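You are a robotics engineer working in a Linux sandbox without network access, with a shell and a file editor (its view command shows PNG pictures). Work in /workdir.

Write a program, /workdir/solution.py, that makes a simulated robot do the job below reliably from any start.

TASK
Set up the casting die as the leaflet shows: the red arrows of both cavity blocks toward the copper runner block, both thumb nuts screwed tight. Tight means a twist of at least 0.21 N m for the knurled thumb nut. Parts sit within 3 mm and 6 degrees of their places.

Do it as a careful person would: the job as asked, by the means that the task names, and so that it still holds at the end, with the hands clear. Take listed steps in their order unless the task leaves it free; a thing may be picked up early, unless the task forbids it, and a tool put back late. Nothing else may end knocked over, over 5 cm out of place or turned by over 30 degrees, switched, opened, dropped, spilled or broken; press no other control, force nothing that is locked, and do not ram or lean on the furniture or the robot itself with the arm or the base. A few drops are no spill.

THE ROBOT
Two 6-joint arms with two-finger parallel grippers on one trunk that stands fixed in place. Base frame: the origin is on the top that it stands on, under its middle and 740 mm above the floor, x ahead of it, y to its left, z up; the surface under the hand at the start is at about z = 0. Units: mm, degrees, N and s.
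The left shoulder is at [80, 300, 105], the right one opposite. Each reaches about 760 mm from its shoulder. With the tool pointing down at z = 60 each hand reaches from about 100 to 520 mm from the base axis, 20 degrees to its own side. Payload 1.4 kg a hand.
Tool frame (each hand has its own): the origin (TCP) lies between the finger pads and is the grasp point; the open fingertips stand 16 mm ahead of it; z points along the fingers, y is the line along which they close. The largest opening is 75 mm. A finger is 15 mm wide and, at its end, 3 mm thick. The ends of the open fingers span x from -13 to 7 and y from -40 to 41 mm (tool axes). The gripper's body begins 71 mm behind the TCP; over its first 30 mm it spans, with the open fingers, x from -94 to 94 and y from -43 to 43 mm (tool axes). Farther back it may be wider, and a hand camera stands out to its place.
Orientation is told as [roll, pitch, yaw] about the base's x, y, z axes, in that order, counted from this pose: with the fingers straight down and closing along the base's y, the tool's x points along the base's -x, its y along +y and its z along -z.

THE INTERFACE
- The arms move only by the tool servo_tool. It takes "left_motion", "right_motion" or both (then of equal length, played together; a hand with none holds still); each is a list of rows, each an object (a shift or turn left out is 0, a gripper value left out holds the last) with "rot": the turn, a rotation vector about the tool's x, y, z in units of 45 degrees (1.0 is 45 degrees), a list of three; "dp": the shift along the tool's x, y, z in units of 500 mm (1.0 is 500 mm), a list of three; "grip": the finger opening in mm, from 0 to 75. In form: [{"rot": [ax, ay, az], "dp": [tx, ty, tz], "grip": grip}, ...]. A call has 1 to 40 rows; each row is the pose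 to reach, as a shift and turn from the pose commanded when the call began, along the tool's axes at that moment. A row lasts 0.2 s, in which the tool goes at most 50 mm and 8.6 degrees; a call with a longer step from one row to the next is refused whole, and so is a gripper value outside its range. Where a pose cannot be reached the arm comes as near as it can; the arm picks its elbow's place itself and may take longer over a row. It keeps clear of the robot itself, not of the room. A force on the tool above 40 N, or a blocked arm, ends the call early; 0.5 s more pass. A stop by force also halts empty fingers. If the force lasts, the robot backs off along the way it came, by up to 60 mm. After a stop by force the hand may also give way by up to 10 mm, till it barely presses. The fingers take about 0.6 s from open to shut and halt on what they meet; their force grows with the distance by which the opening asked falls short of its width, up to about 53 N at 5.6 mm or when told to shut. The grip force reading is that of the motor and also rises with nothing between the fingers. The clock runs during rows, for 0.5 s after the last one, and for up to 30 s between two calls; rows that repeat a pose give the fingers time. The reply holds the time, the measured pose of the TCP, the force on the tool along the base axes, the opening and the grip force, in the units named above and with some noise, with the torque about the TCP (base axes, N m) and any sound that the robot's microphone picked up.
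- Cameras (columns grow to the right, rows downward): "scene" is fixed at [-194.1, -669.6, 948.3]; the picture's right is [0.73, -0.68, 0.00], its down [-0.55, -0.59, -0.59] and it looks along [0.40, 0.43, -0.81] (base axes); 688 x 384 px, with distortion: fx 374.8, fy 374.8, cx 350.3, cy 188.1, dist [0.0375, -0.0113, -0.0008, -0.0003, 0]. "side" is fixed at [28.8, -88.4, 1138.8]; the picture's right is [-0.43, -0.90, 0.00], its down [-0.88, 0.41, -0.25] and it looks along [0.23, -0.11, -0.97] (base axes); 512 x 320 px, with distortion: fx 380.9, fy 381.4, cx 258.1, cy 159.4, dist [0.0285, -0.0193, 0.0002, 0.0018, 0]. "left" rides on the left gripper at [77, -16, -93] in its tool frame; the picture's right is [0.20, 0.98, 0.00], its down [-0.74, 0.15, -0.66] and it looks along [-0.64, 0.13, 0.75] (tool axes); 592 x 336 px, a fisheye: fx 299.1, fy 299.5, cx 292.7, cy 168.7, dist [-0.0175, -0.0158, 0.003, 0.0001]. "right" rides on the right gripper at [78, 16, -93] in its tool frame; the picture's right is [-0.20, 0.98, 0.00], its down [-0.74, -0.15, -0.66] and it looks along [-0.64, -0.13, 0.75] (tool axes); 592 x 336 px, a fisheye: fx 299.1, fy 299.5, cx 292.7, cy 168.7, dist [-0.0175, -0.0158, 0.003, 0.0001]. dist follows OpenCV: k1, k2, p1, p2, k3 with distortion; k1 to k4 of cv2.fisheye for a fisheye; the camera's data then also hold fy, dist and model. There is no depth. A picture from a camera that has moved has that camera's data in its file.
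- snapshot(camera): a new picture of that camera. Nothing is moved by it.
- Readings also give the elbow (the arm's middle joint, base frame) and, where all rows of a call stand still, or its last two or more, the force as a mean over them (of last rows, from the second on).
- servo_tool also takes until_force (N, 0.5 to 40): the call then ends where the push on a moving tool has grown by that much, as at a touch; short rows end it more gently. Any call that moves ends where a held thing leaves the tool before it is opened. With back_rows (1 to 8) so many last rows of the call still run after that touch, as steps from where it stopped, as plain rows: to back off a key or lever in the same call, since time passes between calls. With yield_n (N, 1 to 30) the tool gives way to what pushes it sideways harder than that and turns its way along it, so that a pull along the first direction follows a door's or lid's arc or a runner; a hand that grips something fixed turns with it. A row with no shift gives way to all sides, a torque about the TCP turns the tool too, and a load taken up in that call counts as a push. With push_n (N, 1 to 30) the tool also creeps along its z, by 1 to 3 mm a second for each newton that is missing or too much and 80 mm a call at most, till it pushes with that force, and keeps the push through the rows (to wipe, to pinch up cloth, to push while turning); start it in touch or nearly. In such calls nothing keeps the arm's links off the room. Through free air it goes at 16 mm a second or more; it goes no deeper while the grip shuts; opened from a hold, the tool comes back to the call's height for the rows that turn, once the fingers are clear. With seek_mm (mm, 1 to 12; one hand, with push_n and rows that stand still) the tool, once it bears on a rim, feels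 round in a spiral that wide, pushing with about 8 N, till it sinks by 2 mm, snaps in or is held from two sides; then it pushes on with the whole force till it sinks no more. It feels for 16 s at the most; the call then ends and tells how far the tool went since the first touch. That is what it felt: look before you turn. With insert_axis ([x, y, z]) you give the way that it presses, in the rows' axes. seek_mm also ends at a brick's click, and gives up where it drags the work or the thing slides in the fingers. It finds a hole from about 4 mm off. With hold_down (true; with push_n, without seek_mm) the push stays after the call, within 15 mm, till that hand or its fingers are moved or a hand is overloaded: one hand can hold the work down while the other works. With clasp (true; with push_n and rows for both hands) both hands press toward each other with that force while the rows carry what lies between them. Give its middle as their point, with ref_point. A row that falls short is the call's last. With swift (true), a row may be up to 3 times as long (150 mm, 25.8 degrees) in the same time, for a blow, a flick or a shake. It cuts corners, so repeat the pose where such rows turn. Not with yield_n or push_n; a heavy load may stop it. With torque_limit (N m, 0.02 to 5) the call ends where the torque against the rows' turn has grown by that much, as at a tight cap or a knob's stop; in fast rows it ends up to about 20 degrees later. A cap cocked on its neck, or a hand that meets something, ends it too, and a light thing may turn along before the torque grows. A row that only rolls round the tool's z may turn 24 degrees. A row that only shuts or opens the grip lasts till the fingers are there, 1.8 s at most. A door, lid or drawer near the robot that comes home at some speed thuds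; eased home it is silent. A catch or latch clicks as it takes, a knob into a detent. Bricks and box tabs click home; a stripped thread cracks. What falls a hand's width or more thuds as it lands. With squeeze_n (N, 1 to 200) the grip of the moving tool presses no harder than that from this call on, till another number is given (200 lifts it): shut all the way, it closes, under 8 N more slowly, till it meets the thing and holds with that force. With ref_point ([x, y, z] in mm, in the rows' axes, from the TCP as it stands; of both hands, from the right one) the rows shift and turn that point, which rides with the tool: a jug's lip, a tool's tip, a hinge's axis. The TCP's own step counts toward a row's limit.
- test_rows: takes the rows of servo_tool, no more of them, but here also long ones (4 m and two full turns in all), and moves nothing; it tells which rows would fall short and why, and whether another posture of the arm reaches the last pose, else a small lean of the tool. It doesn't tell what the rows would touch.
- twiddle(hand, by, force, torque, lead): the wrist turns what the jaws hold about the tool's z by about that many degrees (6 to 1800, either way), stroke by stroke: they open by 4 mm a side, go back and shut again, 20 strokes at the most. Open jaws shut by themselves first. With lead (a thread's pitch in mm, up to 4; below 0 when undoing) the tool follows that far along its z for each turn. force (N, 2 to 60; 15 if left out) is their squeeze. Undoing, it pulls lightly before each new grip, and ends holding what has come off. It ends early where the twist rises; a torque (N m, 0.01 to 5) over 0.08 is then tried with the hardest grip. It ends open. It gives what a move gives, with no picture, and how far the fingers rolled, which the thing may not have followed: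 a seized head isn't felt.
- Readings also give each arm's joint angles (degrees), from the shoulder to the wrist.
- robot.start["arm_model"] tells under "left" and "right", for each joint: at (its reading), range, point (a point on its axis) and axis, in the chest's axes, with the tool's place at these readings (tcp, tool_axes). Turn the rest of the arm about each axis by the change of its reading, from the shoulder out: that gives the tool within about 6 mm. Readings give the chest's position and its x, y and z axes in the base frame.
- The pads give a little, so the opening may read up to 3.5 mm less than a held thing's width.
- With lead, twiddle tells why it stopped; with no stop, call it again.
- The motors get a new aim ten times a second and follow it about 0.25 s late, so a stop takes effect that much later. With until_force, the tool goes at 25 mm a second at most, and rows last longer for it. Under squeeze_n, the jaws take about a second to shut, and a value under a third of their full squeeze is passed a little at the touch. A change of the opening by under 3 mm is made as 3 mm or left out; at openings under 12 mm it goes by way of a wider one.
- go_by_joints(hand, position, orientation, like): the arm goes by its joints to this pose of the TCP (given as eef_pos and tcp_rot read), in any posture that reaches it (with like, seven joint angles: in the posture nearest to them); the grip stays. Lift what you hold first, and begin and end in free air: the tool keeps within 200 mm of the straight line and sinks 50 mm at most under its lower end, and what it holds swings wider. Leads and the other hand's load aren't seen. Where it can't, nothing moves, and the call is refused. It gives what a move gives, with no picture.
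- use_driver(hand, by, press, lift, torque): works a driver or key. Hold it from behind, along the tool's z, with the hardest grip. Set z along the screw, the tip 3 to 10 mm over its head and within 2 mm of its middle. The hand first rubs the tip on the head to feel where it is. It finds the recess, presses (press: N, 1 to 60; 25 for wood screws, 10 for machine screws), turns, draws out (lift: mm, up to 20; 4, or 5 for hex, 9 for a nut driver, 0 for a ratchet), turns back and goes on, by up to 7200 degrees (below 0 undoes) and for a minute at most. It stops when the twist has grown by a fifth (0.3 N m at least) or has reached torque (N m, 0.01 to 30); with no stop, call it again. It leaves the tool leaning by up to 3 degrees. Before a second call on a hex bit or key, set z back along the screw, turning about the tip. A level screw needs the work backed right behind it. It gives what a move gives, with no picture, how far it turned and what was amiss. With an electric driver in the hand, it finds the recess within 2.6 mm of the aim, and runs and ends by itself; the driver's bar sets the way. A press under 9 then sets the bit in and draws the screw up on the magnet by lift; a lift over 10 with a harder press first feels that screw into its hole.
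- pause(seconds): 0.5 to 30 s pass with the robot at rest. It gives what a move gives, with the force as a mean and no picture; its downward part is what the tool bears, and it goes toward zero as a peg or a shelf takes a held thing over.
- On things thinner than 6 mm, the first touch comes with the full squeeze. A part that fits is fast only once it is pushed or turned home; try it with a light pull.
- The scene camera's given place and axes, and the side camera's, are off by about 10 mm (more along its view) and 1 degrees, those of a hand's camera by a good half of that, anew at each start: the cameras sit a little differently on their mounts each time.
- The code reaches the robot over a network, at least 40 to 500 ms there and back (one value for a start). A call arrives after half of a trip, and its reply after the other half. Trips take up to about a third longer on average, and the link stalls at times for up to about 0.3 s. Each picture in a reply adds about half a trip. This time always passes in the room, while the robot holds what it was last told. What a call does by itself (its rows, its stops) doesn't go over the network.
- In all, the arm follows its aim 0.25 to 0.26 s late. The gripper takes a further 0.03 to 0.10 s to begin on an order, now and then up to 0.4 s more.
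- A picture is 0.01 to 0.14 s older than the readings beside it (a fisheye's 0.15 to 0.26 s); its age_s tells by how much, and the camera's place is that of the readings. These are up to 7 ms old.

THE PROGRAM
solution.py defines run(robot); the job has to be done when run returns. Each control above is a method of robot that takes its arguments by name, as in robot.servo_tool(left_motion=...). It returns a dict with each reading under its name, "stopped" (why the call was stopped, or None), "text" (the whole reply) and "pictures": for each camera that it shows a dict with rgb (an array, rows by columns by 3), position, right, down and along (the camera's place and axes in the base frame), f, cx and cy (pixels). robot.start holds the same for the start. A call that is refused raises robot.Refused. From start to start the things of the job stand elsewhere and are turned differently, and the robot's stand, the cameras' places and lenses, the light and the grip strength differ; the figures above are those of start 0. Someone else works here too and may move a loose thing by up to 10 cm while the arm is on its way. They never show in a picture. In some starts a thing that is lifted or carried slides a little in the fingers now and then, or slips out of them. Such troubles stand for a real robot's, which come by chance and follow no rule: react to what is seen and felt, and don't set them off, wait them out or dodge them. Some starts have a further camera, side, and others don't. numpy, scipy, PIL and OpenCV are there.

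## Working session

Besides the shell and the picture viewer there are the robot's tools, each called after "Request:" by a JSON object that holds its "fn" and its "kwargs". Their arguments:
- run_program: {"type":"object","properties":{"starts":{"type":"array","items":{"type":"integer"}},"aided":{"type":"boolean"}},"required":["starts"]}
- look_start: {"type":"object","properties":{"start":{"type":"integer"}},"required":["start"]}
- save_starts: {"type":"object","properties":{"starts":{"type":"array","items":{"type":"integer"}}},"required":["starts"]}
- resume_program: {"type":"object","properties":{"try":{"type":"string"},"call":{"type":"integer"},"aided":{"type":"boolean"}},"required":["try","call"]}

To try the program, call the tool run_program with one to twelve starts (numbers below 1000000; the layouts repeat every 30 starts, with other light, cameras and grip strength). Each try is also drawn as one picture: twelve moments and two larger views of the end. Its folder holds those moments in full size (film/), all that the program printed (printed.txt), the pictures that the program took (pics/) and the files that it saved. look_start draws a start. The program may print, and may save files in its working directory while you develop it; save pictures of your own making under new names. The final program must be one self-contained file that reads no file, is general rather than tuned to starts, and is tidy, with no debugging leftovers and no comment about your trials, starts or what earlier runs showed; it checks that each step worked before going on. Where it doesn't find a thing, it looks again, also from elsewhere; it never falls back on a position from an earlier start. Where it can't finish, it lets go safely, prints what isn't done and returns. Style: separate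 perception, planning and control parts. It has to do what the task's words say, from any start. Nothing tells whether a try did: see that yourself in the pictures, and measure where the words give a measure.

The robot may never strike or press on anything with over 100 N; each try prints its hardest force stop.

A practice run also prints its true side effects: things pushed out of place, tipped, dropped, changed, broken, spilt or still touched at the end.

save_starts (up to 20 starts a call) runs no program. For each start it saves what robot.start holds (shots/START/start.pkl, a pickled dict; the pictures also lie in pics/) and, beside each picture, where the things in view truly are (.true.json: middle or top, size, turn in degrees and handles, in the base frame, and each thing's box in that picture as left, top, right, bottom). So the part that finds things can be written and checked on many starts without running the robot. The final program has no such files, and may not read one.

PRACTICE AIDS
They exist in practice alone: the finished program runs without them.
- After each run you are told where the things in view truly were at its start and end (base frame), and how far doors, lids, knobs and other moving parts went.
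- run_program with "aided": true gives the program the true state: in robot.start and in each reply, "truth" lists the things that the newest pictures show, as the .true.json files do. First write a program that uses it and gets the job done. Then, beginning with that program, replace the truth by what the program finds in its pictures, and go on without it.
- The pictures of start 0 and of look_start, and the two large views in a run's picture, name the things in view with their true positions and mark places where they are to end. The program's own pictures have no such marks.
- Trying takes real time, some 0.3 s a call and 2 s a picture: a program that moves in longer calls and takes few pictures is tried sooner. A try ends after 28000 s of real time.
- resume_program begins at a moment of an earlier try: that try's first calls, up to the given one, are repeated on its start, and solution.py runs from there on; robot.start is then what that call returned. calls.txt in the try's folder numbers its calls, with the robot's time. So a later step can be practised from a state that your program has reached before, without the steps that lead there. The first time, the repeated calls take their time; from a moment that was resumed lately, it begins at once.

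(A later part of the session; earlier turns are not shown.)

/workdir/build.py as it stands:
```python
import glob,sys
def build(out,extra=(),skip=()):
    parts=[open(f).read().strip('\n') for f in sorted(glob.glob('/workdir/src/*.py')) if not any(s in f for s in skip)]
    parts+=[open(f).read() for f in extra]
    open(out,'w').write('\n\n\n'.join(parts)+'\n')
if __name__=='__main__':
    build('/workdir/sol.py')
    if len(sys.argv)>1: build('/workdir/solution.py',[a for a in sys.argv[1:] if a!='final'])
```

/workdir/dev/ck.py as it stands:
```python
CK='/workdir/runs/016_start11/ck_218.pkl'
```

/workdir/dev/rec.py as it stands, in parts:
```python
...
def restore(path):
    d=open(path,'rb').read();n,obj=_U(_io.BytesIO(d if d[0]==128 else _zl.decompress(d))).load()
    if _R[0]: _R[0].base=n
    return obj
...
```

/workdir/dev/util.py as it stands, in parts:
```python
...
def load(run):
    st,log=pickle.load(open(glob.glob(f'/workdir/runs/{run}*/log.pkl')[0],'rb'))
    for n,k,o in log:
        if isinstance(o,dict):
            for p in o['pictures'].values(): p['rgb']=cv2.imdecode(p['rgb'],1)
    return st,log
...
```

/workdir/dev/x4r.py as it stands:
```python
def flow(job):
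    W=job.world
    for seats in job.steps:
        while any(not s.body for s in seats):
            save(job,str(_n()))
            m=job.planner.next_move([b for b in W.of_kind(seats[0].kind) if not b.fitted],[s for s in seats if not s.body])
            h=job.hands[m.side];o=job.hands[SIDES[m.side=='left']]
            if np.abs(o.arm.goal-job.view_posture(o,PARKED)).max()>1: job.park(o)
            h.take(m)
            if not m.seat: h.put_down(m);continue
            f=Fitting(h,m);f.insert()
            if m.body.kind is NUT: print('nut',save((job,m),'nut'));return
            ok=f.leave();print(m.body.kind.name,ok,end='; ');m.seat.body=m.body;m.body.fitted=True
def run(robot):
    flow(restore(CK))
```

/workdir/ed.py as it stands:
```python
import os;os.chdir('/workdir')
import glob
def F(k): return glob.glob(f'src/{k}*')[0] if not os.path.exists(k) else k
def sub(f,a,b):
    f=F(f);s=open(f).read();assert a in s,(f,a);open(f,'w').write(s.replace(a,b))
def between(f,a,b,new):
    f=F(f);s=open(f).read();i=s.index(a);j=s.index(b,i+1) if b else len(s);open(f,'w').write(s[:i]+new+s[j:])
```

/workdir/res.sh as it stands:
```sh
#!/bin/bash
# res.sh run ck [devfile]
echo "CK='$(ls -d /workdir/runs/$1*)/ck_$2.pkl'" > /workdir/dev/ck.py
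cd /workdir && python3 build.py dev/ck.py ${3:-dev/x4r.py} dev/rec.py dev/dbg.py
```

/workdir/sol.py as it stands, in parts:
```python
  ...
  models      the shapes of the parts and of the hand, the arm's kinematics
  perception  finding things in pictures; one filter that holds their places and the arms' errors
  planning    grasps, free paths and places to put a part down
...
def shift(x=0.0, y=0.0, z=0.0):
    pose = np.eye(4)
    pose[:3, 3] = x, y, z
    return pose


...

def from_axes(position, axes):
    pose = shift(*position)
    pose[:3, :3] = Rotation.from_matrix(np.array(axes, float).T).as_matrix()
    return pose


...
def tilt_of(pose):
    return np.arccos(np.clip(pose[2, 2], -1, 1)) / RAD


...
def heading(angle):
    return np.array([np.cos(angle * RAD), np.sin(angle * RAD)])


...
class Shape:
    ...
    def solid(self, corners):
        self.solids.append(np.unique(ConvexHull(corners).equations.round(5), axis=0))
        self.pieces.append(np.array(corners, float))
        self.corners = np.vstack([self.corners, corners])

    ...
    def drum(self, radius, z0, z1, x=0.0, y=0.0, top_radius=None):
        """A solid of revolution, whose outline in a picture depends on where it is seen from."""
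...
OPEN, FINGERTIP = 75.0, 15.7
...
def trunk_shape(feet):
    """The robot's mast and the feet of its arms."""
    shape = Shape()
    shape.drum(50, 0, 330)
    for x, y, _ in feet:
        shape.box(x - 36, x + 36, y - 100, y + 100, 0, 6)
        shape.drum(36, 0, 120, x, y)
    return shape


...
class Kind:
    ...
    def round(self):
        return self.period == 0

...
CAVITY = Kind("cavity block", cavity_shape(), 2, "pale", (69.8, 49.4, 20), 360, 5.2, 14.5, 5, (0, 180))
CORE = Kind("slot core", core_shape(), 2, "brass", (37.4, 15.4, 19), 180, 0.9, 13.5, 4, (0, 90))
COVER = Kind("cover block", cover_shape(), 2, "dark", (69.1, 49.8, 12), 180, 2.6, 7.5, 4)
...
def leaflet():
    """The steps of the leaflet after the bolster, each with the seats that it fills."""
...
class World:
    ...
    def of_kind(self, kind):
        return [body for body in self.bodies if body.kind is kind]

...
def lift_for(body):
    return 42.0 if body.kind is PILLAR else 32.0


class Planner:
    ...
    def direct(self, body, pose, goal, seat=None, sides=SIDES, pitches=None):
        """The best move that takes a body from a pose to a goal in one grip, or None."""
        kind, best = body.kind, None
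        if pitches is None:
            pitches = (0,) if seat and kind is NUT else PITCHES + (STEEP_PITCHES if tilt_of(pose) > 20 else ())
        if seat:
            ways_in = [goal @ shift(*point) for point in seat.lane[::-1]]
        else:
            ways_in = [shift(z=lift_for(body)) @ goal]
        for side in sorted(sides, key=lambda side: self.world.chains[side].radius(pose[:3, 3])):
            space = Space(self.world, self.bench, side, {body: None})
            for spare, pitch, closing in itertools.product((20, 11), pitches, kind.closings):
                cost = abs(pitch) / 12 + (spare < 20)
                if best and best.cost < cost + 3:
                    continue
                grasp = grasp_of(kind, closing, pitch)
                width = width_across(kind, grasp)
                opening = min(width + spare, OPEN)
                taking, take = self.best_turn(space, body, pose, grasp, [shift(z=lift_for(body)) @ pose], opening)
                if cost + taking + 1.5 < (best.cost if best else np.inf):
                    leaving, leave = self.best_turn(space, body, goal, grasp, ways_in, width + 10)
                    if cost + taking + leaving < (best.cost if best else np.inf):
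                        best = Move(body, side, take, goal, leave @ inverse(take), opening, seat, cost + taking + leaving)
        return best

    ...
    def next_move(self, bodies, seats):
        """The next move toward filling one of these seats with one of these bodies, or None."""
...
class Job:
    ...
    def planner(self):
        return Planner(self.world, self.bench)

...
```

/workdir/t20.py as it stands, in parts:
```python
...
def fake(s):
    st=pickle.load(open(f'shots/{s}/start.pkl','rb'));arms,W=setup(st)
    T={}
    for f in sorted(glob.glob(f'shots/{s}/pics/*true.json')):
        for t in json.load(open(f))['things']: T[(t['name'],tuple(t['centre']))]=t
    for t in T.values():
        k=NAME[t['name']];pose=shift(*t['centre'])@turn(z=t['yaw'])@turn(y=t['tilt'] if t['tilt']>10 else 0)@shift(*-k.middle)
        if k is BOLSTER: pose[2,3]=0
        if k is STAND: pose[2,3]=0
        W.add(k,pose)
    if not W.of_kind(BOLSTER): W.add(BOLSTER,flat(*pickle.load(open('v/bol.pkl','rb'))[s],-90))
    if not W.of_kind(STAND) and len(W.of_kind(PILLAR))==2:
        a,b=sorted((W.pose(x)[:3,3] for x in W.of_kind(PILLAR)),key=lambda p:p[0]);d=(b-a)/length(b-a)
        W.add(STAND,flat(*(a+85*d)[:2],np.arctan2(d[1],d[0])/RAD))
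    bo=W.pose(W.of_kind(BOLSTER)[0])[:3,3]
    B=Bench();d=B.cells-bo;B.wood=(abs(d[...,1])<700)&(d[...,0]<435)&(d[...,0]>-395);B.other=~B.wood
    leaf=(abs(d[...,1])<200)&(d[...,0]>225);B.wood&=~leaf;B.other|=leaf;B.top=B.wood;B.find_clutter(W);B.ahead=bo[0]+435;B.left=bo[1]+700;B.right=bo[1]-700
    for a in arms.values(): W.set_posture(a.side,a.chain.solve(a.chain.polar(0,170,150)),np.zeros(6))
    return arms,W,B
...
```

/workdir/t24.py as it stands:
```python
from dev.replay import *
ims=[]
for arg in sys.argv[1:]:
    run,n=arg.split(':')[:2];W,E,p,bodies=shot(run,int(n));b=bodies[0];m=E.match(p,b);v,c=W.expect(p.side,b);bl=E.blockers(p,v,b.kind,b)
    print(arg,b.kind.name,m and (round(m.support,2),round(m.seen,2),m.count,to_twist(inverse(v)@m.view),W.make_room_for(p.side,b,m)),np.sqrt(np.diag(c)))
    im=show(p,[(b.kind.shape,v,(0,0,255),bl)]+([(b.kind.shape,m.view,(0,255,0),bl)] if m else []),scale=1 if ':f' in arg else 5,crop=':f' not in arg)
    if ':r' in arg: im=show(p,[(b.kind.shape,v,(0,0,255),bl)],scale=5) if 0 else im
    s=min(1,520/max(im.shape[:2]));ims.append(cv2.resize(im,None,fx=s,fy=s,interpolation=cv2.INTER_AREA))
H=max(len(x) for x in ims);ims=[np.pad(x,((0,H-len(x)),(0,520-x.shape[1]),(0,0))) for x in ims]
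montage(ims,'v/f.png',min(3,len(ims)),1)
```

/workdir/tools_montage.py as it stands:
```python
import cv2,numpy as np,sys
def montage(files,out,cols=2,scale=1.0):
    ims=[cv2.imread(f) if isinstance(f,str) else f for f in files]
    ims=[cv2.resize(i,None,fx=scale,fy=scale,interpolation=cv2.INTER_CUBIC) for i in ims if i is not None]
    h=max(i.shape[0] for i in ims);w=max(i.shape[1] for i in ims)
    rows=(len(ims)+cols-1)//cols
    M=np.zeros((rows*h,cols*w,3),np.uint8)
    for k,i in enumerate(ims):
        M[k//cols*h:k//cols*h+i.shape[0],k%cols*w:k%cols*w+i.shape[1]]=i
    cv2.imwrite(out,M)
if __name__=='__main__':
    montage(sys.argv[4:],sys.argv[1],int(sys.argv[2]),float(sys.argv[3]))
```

View /workdir/runs/017_start11/film.png

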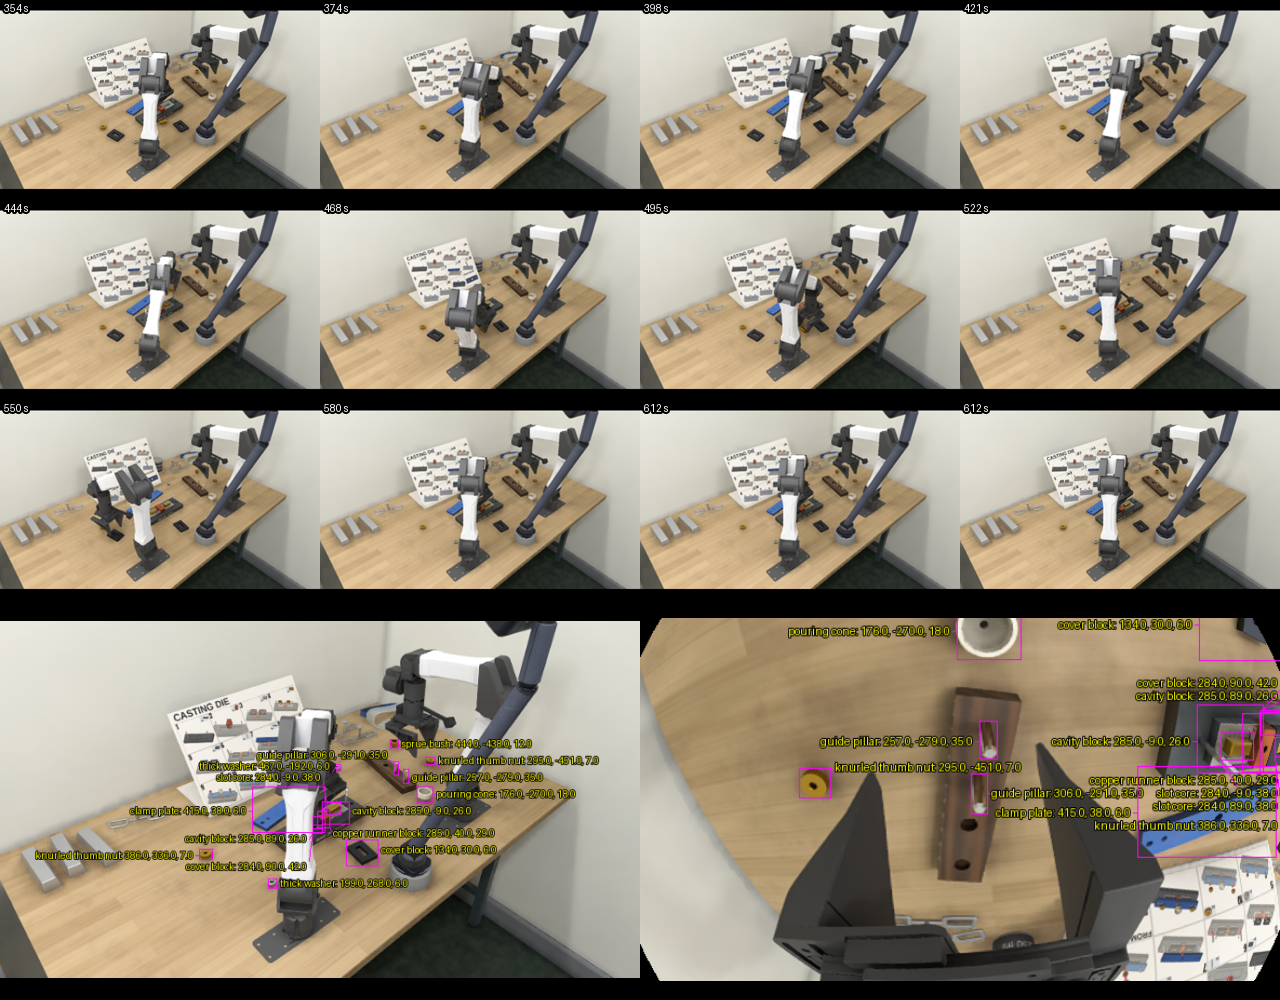

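```bash
cd /workdir && cat > t27.py <<'E'
import cv2,json,glob,numpy as np,pickle
from tools_montage import montage
ims=[]
for s in range(0,30):
    st=pickle.load(open(f'shots/{s}/start.pkl','rb'))
    p=st['pictures']['scene'];R=np.array([p['right'],p['down'],p['along']]);c=np.array(p['position'])
    def pr(x):
        q=(np.array(x,float)-c)@R.T;return q[...,:2]/q[...,2:]*p['f']+[p['cx'],p['cy']]
    im=cv2.resize(p['rgb'][...,::-1],None,fx=2,fy=2,interpolation=cv2.INTER_CUBIC)
    for z in (0,70,140,330):
        a=np.linspace(0,6.283,40);u=pr(np.stack([50*np.cos(a),50*np.sin(a),0*a+z],1))*2
        cv2.polylines(im,[u.astype(np.int32)],True,(0,0,255),1)
    u=(pr([0,0,120])*2).astype(int);im=np.pad(im,((200,200),(200,200),(0,0)))[u[1]+200-130:u[1]+200+130,u[0]+200-100:u[0]+200+100].copy()
    if im.shape[:2]!=(260,200): continue
    cv2.putText(im,str(s),(3,15),0,.5,(0,255,0),1);ims.append(im)
montage(ims[:24],'v/f.png',8,1)
E
python3 t27.py
```

```text
(no output)
```

View /workdir/v/f.png

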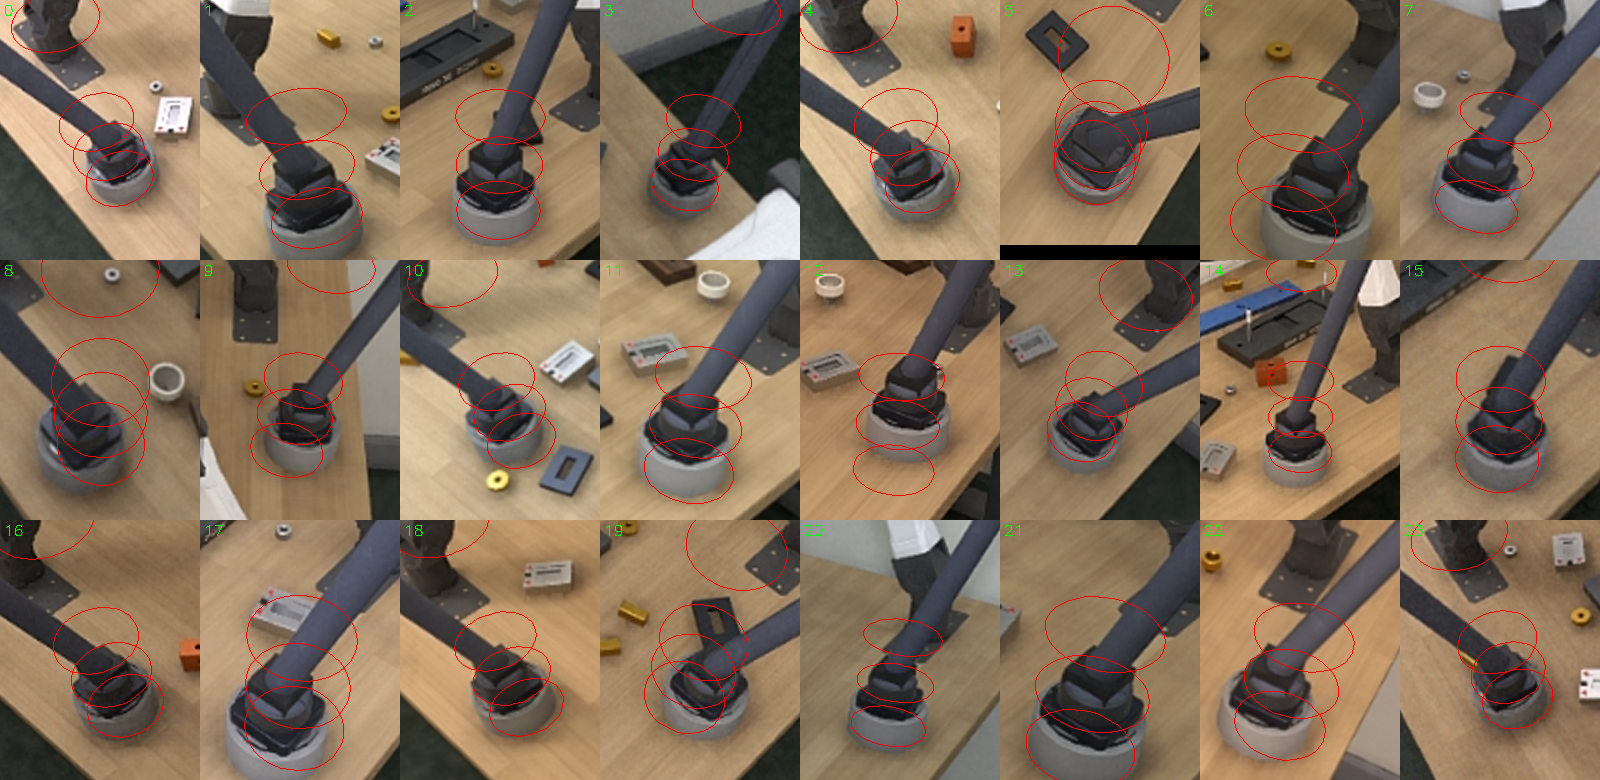

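```bash
cd /workdir && python3 - <<'E'
from ed import *
sub('22','''    shape.drum(50, 0, 330)
''','''    shape.drum(62, 0, 60)
    shape.drum(42, 60, 115)
    shape.solid([(*(32 * heading(angle) + (x, 0)), z) for angle in range(0, 360, 45) for x, z in ((0, 115), (-70, 400))])
''')
sub('52','''            for spare, pitch, closing in itertools.product((20, 11), pitches, kind.closings):
                cost = abs(pitch) / 12 + (spare < 20)
''','''            for spare, pitch, closing in itertools.product((20, 11), pitches, closings):
                cost = abs(pitch) / 12 + (spare < 20) + 3 * (closing not in kind.closings)
''')
sub('52','''            ways_in = [shift(z=lift_for(body)) @ goal]
''','''            ways_in = [shift(z=lift_for(body)) @ goal]
        closings = kind.closings
        if not seat and not kind.round and kind.size[0] < OPEN - 5:
            closings = np.arange(0, kind.period, 90)
''')
E
python3 build.py; cat > t28.py <<'E'
from dev.replay import *
import time
r,job=at(sys.argv[1],sys.argv[2]);W=job.world
W.trunk=trunk_shape([c.foot for c in W.chains.values()])
for seats in job.steps:
    if any(not s.body for s in seats):
        t=time.time();m=job.planner.next_move([b for b in W.of_kind(seats[0].kind) if not b.fitted],[s for s in seats if not s.body])
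        print(seats[0].kind.name,m and (m.side,round(180-tilt_of(m.grasp)),m.width,round(m.cost,1),bool(m.seat),m.goal[:3,3]),round(time.time()-t,1))
E
python3 t28.py 017 243; (python3 t20.py 0 1 2 3 4 5 6 7 8 9 10 11 12 13 14 > v/a.txt &  python3 t20.py 15 16 17 18 19 20 21 22 23 24 25 26 27 28 29 > v/b.txt; wait); cat v/a.txt v/b.txt
```

```text
cover block ('left', 20, 49.800000000000004, np.float64(7.3), False, array([140., 130.,   0.])) 2.1
guide pillar ('right', 30, 10, np.float64(7.6), True, array([268.21, -84.69,   4.19])) 3.5
clamp plate ('left', 0, 52.000000000000036, np.float64(6.8), True, array([269.98,  35.32,  48.14])) 0.2
sprue bush ('right', 0, 27.8, np.float64(4.1), False, array([ 230., -170.,    0.])) 4.3
pouring cone ('right', 30, 41.4, np.float64(6.7), False, array([ 200., -170.,    0.])) 6.0
thick washer ('left', 0, 18.4, np.float64(4.0), True, array([271.37, 132.31,  60.1 ])) 0.9
thumb nut ('left', 0, 29, np.float64(4.2), True, array([271.39, 132.31,  72.1 ])) 0.3
Still running in the background as job /tmp/bash_jobs.1000/dd965e093478 (pid 3607).
```

```bash
cd /workdir && cat v/a.txt v/b.txt; top -bn1 | head -12
```

```text
0 18 75 runblo:lp30c9 cavblo:lp20c15 FAIL slot core guipil:rp0c4D
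1 18 114 FAIL slot core covblo:rp0c7R guipil:rp10c7D
2 18 120 runblo:lp30c10 cavblo:lp0c4R FAIL slot core thunut:rp0c6D thunut:lp0c4R
3 18 125 FAIL slot core FAIL sprue bush
4 18 97 runblo:lp20c7 cavblo:lp20c15 cavblo:rp20c7R FAIL slot core clapla:rp0c7D
5 18 76 runblo:rp30c8 FAIL slot core sprbus:rp20c15
6 18 98 cavblo:lp30c13 FAIL slot core guipil:rp37c10D sprbus:rp10c12
7 18 90 runblo:lp20c8 FAIL slot core covblo:rp0c5R sprbus:rp10c7R thiwas:rp30c9R
8 18 96 cavblo:lp20c10 cavblo:rp0c7R FAIL slot core sprbus:lp20c13 thiwas:rp10c6R thunut:rp0c5R
9 18 103 FAIL slot core covblo:rp10c7R guipil:rp10c5R sprbus:rp0c5R poucon:lp20c7 thunut:lp0c7D
10 18 94 FAIL slot core covblo:rp20c9D covblo:lp0c4R thunut:rp37c9RNOROUTE
15 16 93 cavblo:lp20c15 FAIL slot core covblo:rp10c9R thunut:lp0c5R
16 18 123 FAIL slot core covblo:rp0c6D thiwas:lp0c5R
17 18 131 FAIL slot core covblo:lp0c4R
18 18 110 FAIL slot core covblo:lp0c5R FAIL cover block thiwas:rp37c15
19 18 112 cavblo:rp0c3R FAIL slot core covblo:rp30c7R guipil:rp20c8 thunut:rp0c6D
20 18 85 FAIL slot core covblo:rp10c10R guipil:rp20c8 guipil:lp37c10 thunut:lp20c6R
21 18 89 cavblo:rp0c5R FAIL slot core guipil:rp30c9D
22 18 101 cavblo:rp20c15 FAIL slot core guipil:rp0c5R sprbus:rp20c13 poucon:rp30c8
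23 18 123 cavblo:rp10c13 FAIL slot core FAIL thick washer
24 18 89 FAIL slot core guipil:rp10c6D
25 18 78 FAIL slot core covblo:lp10c9D guipil:rp20c8 guipil:lp20c9
top - 05:03:22 up  2:03,  0 users,  load average: 2.05, 2.01, 1.52
Tasks: 85 total, 3 running, 82 sleep, 0 d-sleep, 0 stopped, 0 zombie
%Cpu(s):100.0 us,  0.0 sy,  0.0 ni,  0.0 id,  0.0 wa,  0.0 hi,  0.0 si,  0.0 st 
MiB Mem :   3984.7 total,   3498.5 free,    419.8 used,    286.4 buff/cache     
MiB Swap:      0.0 total,      0.0 free,      0.0 used.   3564.9 avail Mem 

  PID USER      PR  NI    VIRT    RES    SHR S  %CPU  %MEM     TIME+ COMMAND
 3616 agent     20   0  480668  96416  48860 R  99.2   2.4  17:50.49 python3.13
 3617 agent     20   0  480836  96392  48668 R  99.2   2.4  17:48.05 python3.13
    1 root      10 -10   65996  13548   9988 S   0.0   0.3   0:20.06 process_a+
    2 root      20   0       0      0      0 S   0.0   0.0   0:00.00 kthreadd
    3 root      20   0       0      0      0 S   0.0   0.0   0:00.00 pool_work+
```

```bash
cd /workdir && kill -- -$(cat /tmp/bash_jobs.1000/dd965e093478/pid); python3 - <<'E'
from ed import *
sub('24','180, 0.9, 13.5, 4, (0, 90))','180, 0.9, 14, 4, (0, 90))')
sub('dev/x4r.py','    flow(restore(CK))','''    job=restore(CK);W=job.world;W.trunk=trunk_shape([c.foot for c in W.chains.values()])
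    for new,old in zip(leaflet(),job.steps):
        for a,b in zip(new,old): b.lane,b.stages,b.variants=a.lane,a.stages,a.variants
    flow(job)''')
E
./res.sh 017 243
```

```text
(no output)
```

Request:
{"fn": "resume_program", "kwargs": {"try": "017_start11", "call": 243}}

```text
start 11: the program ran to its end; ended at 874 s after 86 calls; force stops 0; side effects: sd pillar0 is still touched; picture: runs/018_start11/film.png
truly, at the start (base frame, mm): copper runner block middle [394.0, 216.0, 19.0], turned -165.0 degrees; cavity block middle [513.0, 321.0, 10.0], turned 63.0 degrees; slot core middle [213.0, 81.0, 10.0], turned 76.0 degrees; cover block middle [298.0, 317.0, 6.0], turned -167.0 degrees; thick washer middle [199.0, 268.0, 6.0], turned -87.0 degrees; cavity block middle [142.0, -114.0, 10.0], turned 67.0 degrees; slot core middle [410.0, -153.0, 10.0], turned 27.0 degrees; cover block middle [134.0, 30.0, 6.0], turned -8.0 degrees; thick washer middle [467.0, -192.0, 6.0], turned 60.0 degrees; guide pillar middle [257.0, -279.0, 35.0], turned -104.0 degrees; guide pillar middle [306.0, -291.0, 35.0], turned -104.0 degrees; clamp plate middle [415.0, 38.0, 6.0], turned -79.0 degrees; sprue bush middle [444.0, -438.0, 12.0], turned -47.0 degrees; pouring cone middle [176.0, -270.0, 18.0], turned 146.0 degrees; knurled thumb nut middle [386.0, 336.0, 7.0], turned 93.0 degrees; knurled thumb nut middle [295.0, -451.0, 7.0], turned -10.0 degrees
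truly, at the end (base frame, mm): copper runner block middle [285.0, 40.0, 29.0], turned -90.0 degrees; cavity block middle [285.0, 89.0, 26.0], turned -90.0 degrees; slot core middle [284.0, -9.0, 38.0], turned 90.0 degrees; cover block middle [284.0, 90.0, 42.0], turned 90.0 degrees; thick washer middle [199.0, 268.0, 6.0], turned -87.0 degrees; cavity block middle [285.0, -9.0, 26.0], turned 90.0 degrees; slot core middle [284.0, 89.0, 38.0], turned 90.0 degrees; cover block middle [284.0, -9.0, 42.0], turned -90.0 degrees; thick washer middle [467.0, -192.0, 6.0], turned 60.0 degrees; guide pillar middle [285.0, -81.0, 37.0], turned -75.0 degrees; guide pillar middle [306.0, -291.0, 35.0], turned -104.0 degrees; clamp plate middle [415.0, 38.0, 6.0], turned -79.0 degrees; sprue bush middle [444.0, -438.0, 12.0], turned -47.0 degrees; pouring cone middle [176.0, -270.0, 18.0], turned 146.0 degrees; knurled thumb nut middle [386.0, 336.0, 7.0], turned 93.0 degrees; knurled thumb nut middle [295.0, -451.0, 7.0], turned -10.0 degrees
cover block True; Traceback (most recent call last):
  File "solution.py", line 2040, in run
    try: _run(r)
         ~~~~^^^
  File "solution.py", line 1995, in run
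    flow(job)
    ~~~~^^^^^
  File "solution.py", line 1988, in flow
    f=Fitting(h,m);f.insert()
                   ~~~~~~~~^^
  File "solution.py", line 1897, in insert
    if self.attempt(stages):
       ~~~~~~~~~~~~^^^^^^^^
  File "solution.py", line 2050, in g
    r=f(s,*a,**k);after(s,r,*a,**k);return r
  File "solution.py", line 1891, in attempt
    hand.see_load(self.die)
    ~~~~~~~~~~~~~^^^^^^^^^^
  File "solution.py", line 1804, in see_load
    raise Trouble(f"the {self.load.kind.name} isn't seen in the hand")
<run_path>.Trouble: the guide pillar isn't seen in the hand
cpu 25 calls 329
```

```bash
cd /workdir && cat runs/018*/trace.txt | cut -c1-130; python3 t24.py 018:307 018:311 018:315 018:317 018:329 018:329:f
```

```text
243 TAKE cover block left pitch 20 cost 7.3 relay [118.7 26.8 0.1]
  245 look 1 0.71/1.00   gap 69.5 w 0.0
  247 look 1 0.71/1.00   gap 69.5 w 0.0
  249 look 1 0.70/1.00   gap 69.5 w 0.0
  251 look 1 0.66/1.00   gap 69.5 w 0.0
  255 look 5 0.75/0.82   gap 49.8 w 2.6
  260 look 5 0.69/1.00   gap 59.7 w 0.0
260 TAKE cover block left pitch 0 cost 6.1 seat [140.3 127.0 0.0]
  262 look 5 0.69/1.00   gap 69.7 w 0.0
  264 look 5 0.69/1.00   gap 69.7 w 0.0
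  266 look 4 0.69/1.00   gap 69.7 w 0.0
  270 look 5 0.71/0.85 0.56/0.10  [7.1 1.0 35.5 -0.4 0.1 0.2] gap 49.6 w 2.6
  274 look 4 0.70/0.86 0.67/0.14  [0.4 -2.5 27.2 -0.3 -2.7 0.2] gap 49.6 w 2.8
  276 look 5 0.68/0.86 0.61/0.14  [-0.2 -0.9 23.0 -0.2 -3.4 -0.0] gap 49.6 w 2.7
    277 stage [0.3 1.0 6.5 0.3 -3.7 0.2] [-1.6 3.6 -3.3]
    278 stage [0.4 0.2 -0.7 -0.2 -0.3 -0.2] [0.3 -1.8 2.4]
  279 look 5 0.75/0.66 0.67/0.18  [0.1 0.7 -0.4 -0.2 -0.3 -0.3] gap 49.6 w 2.7
  attempt True [-3.5 0.0]
  283 look 5 0.72/0.80  [0.3 0.8 -0.1 -0.0 -0.1 -0.4] gap 59.7 w 0.0
284 TAKE guide pillar right pitch 0 cost 4.9 relay [237.4 -282.6 4.0]
  286 look 4 0.77/0.69   gap 29.6 w 0.0
  288 look 4 0.71/0.69   gap 29.6 w 0.0
  290 look 3 0.58/0.69   gap 29.6 w 0.0
  294 look 4 0.70/0.50   gap 8.6 w 0.4
  299 look 6 0.44/1.00   gap 18.6 w 0.0
299 TAKE guide pillar right pitch 0 cost 4.8 seat [178.7 -151.7 -0.0]
  301 look 3 0.36/1.00   gap 29.6 w 0.0
  303 look 5 0.40/1.00   gap 29.6 w 0.0
  305 look 4 0.52/1.00   gap 29.6 w 0.0
  309 look 4 0.63/0.53 0.72/0.21  [-9.5 -0.2 42.9 -0.8 0.8 0.1] gap 8.7 w 0.4
  314 look 4 0.48/0.53 0.62/0.24  [0.7 -2.6 28.6 -9.2 -7.7 -0.1] gap 8.7 w 0.4
  316 look 5 0.57/0.51 0.65/0.24  [0.5 -1.2 27.1 -8.8 -7.8 -0.2] gap 8.7 w 0.4
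    317 stage [-1.8 2.6 18.4 -8.2 -8.0 -0.0] [-0.6 -0.4 2.7]
    318 stage [-2.0 3.9 17.9 -8.2 -8.3 0.1] [-0.1 1.0 3.1]
    319 stage [-1.4 3.0 17.4 0.5 0.0 0.2] [1.3 -0.1 4.3]
    320 stage [-1.6 3.2 15.8 -0.1 -1.2 0.4] [-2.3 -2.9 12.8]
  attempt False [-8.5 8.5]
  324 look 4 0.55/0.51 0.56/0.26  [1.3 0.1 26.1 0.1 -11.8 0.2] gap 8.7 w 0.4
    325 stage [-1.1 1.2 17.8 0.4 -11.4 -0.6] [0.2 0.7 1.1]
    326 stage [-2.6 -0.5 13.0 -0.1 -11.6 -0.2] [-0.3 0.6 -1.1]
    327 stage [-2.4 0.5 9.7 0.2 0.1 0.2] [0.1 -0.2 -0.8]
    328 stage [-1.2 1.1 1.5 0.1 0.1 0.2] [-1.1 -2.0 3.2]
  329 look 4 0.69/0.19 MISS [-1.3 -0.3 1.8 -0.1 0.0 -0.2] gap 8.7 w 0.4Traceback (most recent call last):
  File "/workdir/t24.py", line 4, in <module>
    run,n=arg.split(':')[:2];W,E,p,bodies=shot(run,int(n));b=bodies[0];m=E.match(p,b);v,c=W.expect(p.side,b);bl=E.blockers(p,v,b.kind,b)
                                          ~~~~^^^^^^^^^^^^
  File "/workdir/dev/replay.py", line 26, in shot
    r=Fake(run);G['_R'][0]=r;W,side,posture,gap,bodies=G['restore'](f'{r.dir}/ck_look{n}.pkl')
                                                       ~~~~~~~~~~~~^^^^^^^^^^^^^^^^^^^^^^^^^^^
  File "sol", line 2001, in restore
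FileNotFoundError: [Errno 2] No such file or directory: '/workdir/runs/018_start11/ck_look307.pkl'
```

```bash
cd /workdir && python3 t24.py 018:299 018:305 018:316 018:324 018:329 018:329:f
```

```text
018:299 guide pillar (np.float64(0.44), 1.0, 58, array([ 2.06, -0.47, -0.01,  0.  , -0.  ,  0.03]), True) [3.45 3.47 0.26 0.14 0.14 3.02]
018:305 guide pillar (np.float64(0.52), 1.0, 59, array([ 0.79, -0.39, -0.06, -0.08, -0.12, -0.  ]), True) [0.21 0.55 0.24 0.15 0.12 3.37]
018:316 guide pillar (np.float64(0.57), 0.51, 30, array([-0.03,  0.43,  0.21,  0.51,  0.02,  0.01]), True) [0.18 0.77 1.1  0.8  0.47 0.76]
018:324 guide pillar (np.float64(0.55), 0.51, 30, array([-0.  ,  0.08,  0.04,  0.09, -0.02, -0.01]), True) [0.15 0.55 1.05 0.48 0.42 0.76]
018:329 guide pillar (np.float64(0.6), 0.22, 13, array([ 0.01,  0.01, -0.01, -0.  , -0.03, -0.01]), True) [0.14 0.51 1.03 0.43 0.39 0.76]
018:329:f guide pillar (np.float64(0.6), 0.22, 13, array([ 0.01,  0.01, -0.01, -0.  , -0.03, -0.01]), True) [0.14 0.51 1.03 0.43 0.39 0.76]
```

View /workdir/v/f.png

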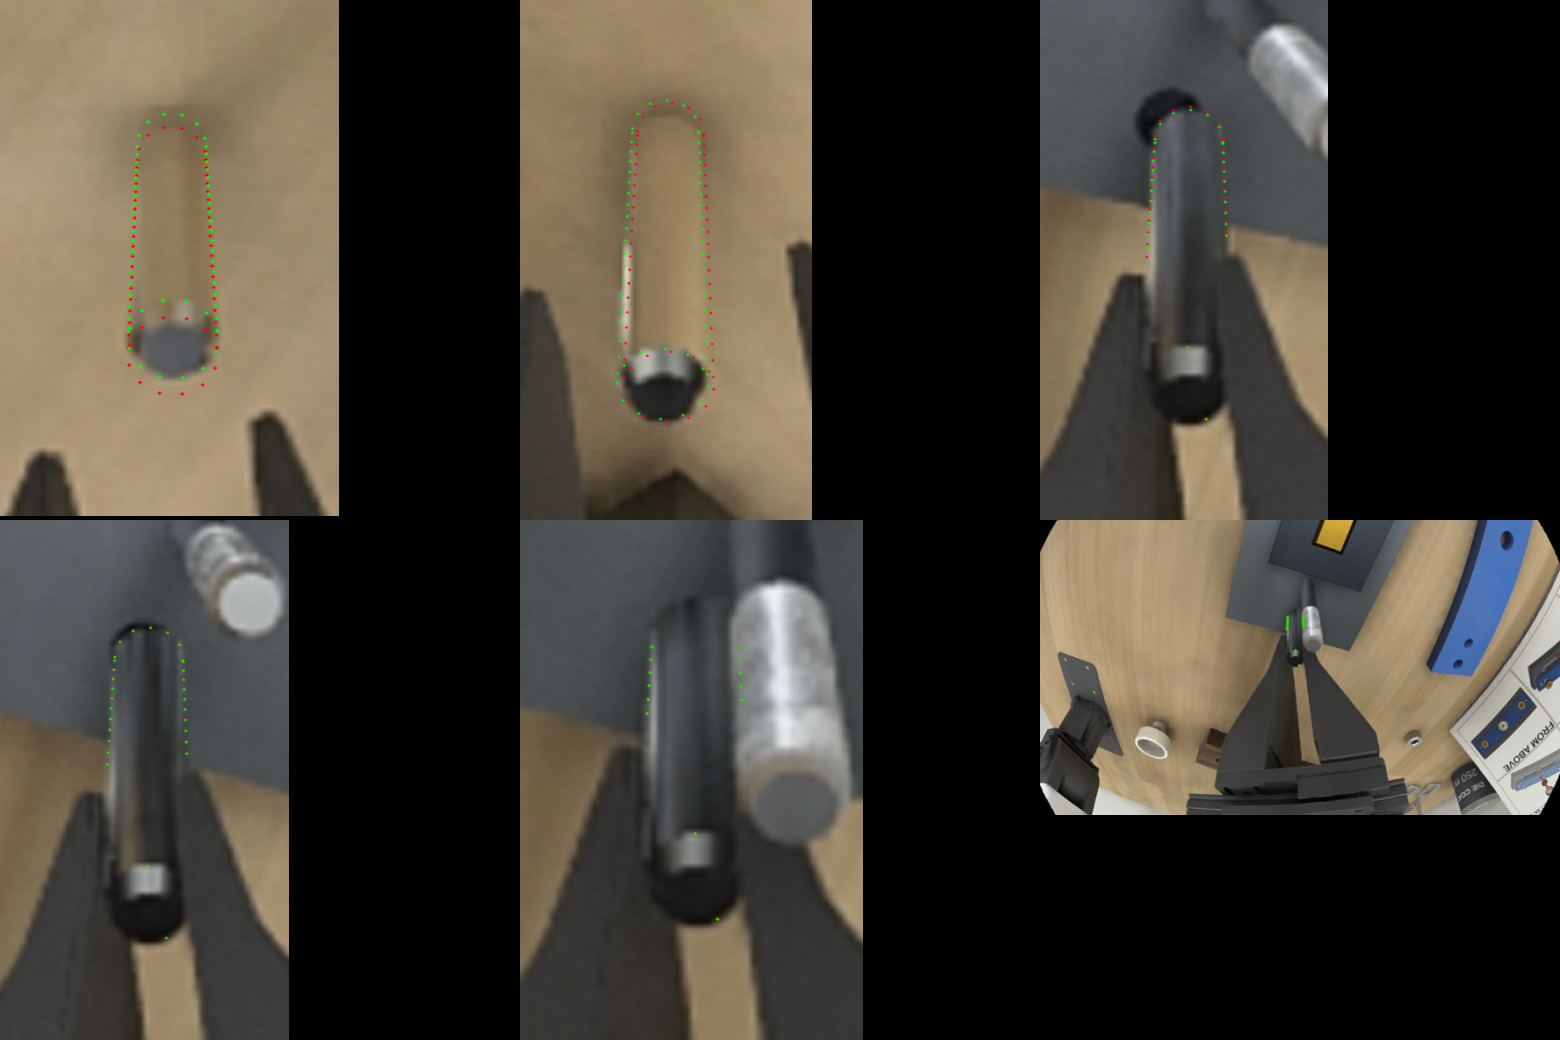

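```bash
cd /workdir && grep -h -E "TAKE|stage|attempt" runs/015*/trace.txt runs/016*/trace.txt | cut -c1-90 | head -70; python3 - <<'E'
import pickle
s,l=pickle.load(open('/workdir/runs/018_start11/log.pkl','rb'))
print(l[-2][2]['text'][:1500]);print(list(l[-2][2].keys()))
E
```

```text
87 TAKE cavity block left pitch 0 cost 8.4 seat [125.1 -116.3 -0.1]
    104 stage [1.9 -1.9 9.5 -4.9 -0.5 -0.2] [0.2 0.0 -5.7]
    105 stage [1.3 -1.7 5.5 -4.9 -0.3 -0.1] [1.3 -1.6 -4.2]
    106 stage [0.3 1.8 2.5 -4.5 -0.1 0.1] [2.0 0.4 -3.9]
    107 stage [1.5 -0.2 0.6 -0.7 -0.4 0.4] [-2.3 4.1 -5.7]
    108 stage [1.1 -0.9 0.2 -0.3 -0.1 0.3] [0.4 0.4 -2.5]
  attempt True [0.0 5.0]
113 TAKE cavity block left pitch 0 cost 8.3 seat [501.6 312.7 0.0]
    136 stage [0.8 -1.3 12.9 -4.7 -0.7 -0.2] [-0.5 2.5 -5.8]
    137 stage [1.2 -2.1 6.2 -4.9 -0.6 -0.2] [-0.9 2.5 -5.2]
    138 stage [-0.2 2.4 2.7 -4.7 -0.3 0.2] [-0.7 -0.3 -3.7]
    139 stage [0.8 0.2 0.1 -0.4 0.0 0.3] [0.6 -0.9 -3.2]
    140 stage [-0.1 0.6 -0.4 -0.0 -0.1 -0.0] [1.1 0.6 0.4]
  attempt True [0.0 5.0]
145 TAKE slot core left pitch 0 cost 14.9 seat [197.9 76.8 -0.0]
145 TAKE slot core left pitch 0 cost 13.9 seat [197.9 76.8 -0.0]
    165 stage [-0.3 -0.8 5.2 -9.7 3.9 0.4] [-1.5 0.6 -0.8]
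    166 stage [0.5 1.7 3.2 -9.6 4.1 -0.3] [1.1 -1.2 -0.1]
    167 stage [0.9 1.7 0.3 -0.3 -0.5 0.1] [-0.1 0.9 -1.5]
    168 stage [0.0 0.5 -0.3 -0.2 -0.2 0.2] [0.9 -1.0 4.2]
  attempt True [4.0 10.0]
173 TAKE slot core left pitch 30 cost 8.6 relay [392.2 -158.7 0.0]
192 TAKE slot core left pitch 0 cost 9.9 seat [157.8 114.0 0.0]
    210 stage [-1.6 1.4 8.0 10.1 3.9 0.1] [-0.1 -1.1 2.2]
    211 stage [1.8 -1.1 4.0 9.7 3.1 0.2] [1.4 2.9 0.7]
    212 stage [1.3 -1.2 0.8 0.2 -0.1 -0.0] [-1.5 1.4 -1.5]
    213 stage [0.1 0.2 0.2 0.2 0.2 0.2] [0.3 -0.6 3.4]
  attempt True [4.0 -10.0]
218 TAKE cover block left pitch 0 cost 5.7 seat [286.8 312.1 0.0]
time_s: 873.9
left_eef_pos: [223.6, 301.6, 149.1]
left_tcp_rot: [0.3, 0.7, 0.5]
left_contact_force: [1.2, -0.6, 0.1]
left_mean force: [0.56, -0.05, -0.14]
left_ft_torque: [-0.06, 0.01, -0.03]
left_finger_gap: 59.7
left_finger_force: 0.0
left_joint angles: [-0.3, -13.2, 0.0, 110.8, 83.1, 90.3, 0.2]
left_elbow: [19.9, 300.1, 362.2]
right_eef_pos: [284.1, -70.7, 71.5]
right_tcp_rot: [4.2, 3.8, -63.2]
right_contact_force: [-1.1, -2.0, 3.2]
right_mean force: [-0.87, -0.99, 4.12]
right_ft_torque: [0.04, 0.02, 0.01]
right_finger_gap: 8.7
right_finger_force: 51.8
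right_joint angles: [36.3, 5.2, 0.0, 112.3, 57.6, 87.0, 99.7]
right_elbow: [95.0, -274.1, 367.9]
right joints allow a turn about the tool's z of: [10.0, -230.0]
chest position: [0.0, -0.1, 105.2]
chest axes: [[1.0, 0.0, 0.0], [0.0, 1.0, 0.0], [0.0, 0.0, 1.0]]
['stopped', 'text', 'time_s', 'left_eef_pos', 'left_tcp_rot', 'left_contact_force', 'left_mean force', 'left_ft_torque', 'left_finger_gap', 'left_finger_force', 'left_joint angles', 'left_elbow', 'right_eef_pos', 'right_tcp_rot', 'right_contact_force', 'right_mean force', 'right_ft_torque', 'right_finger_gap', 'right_finger_force', 'right_joint angles', 'right_elbow', "right joints allow a turn about the tool's z of", 'chest position', 'chest axes', 'pictures']
```

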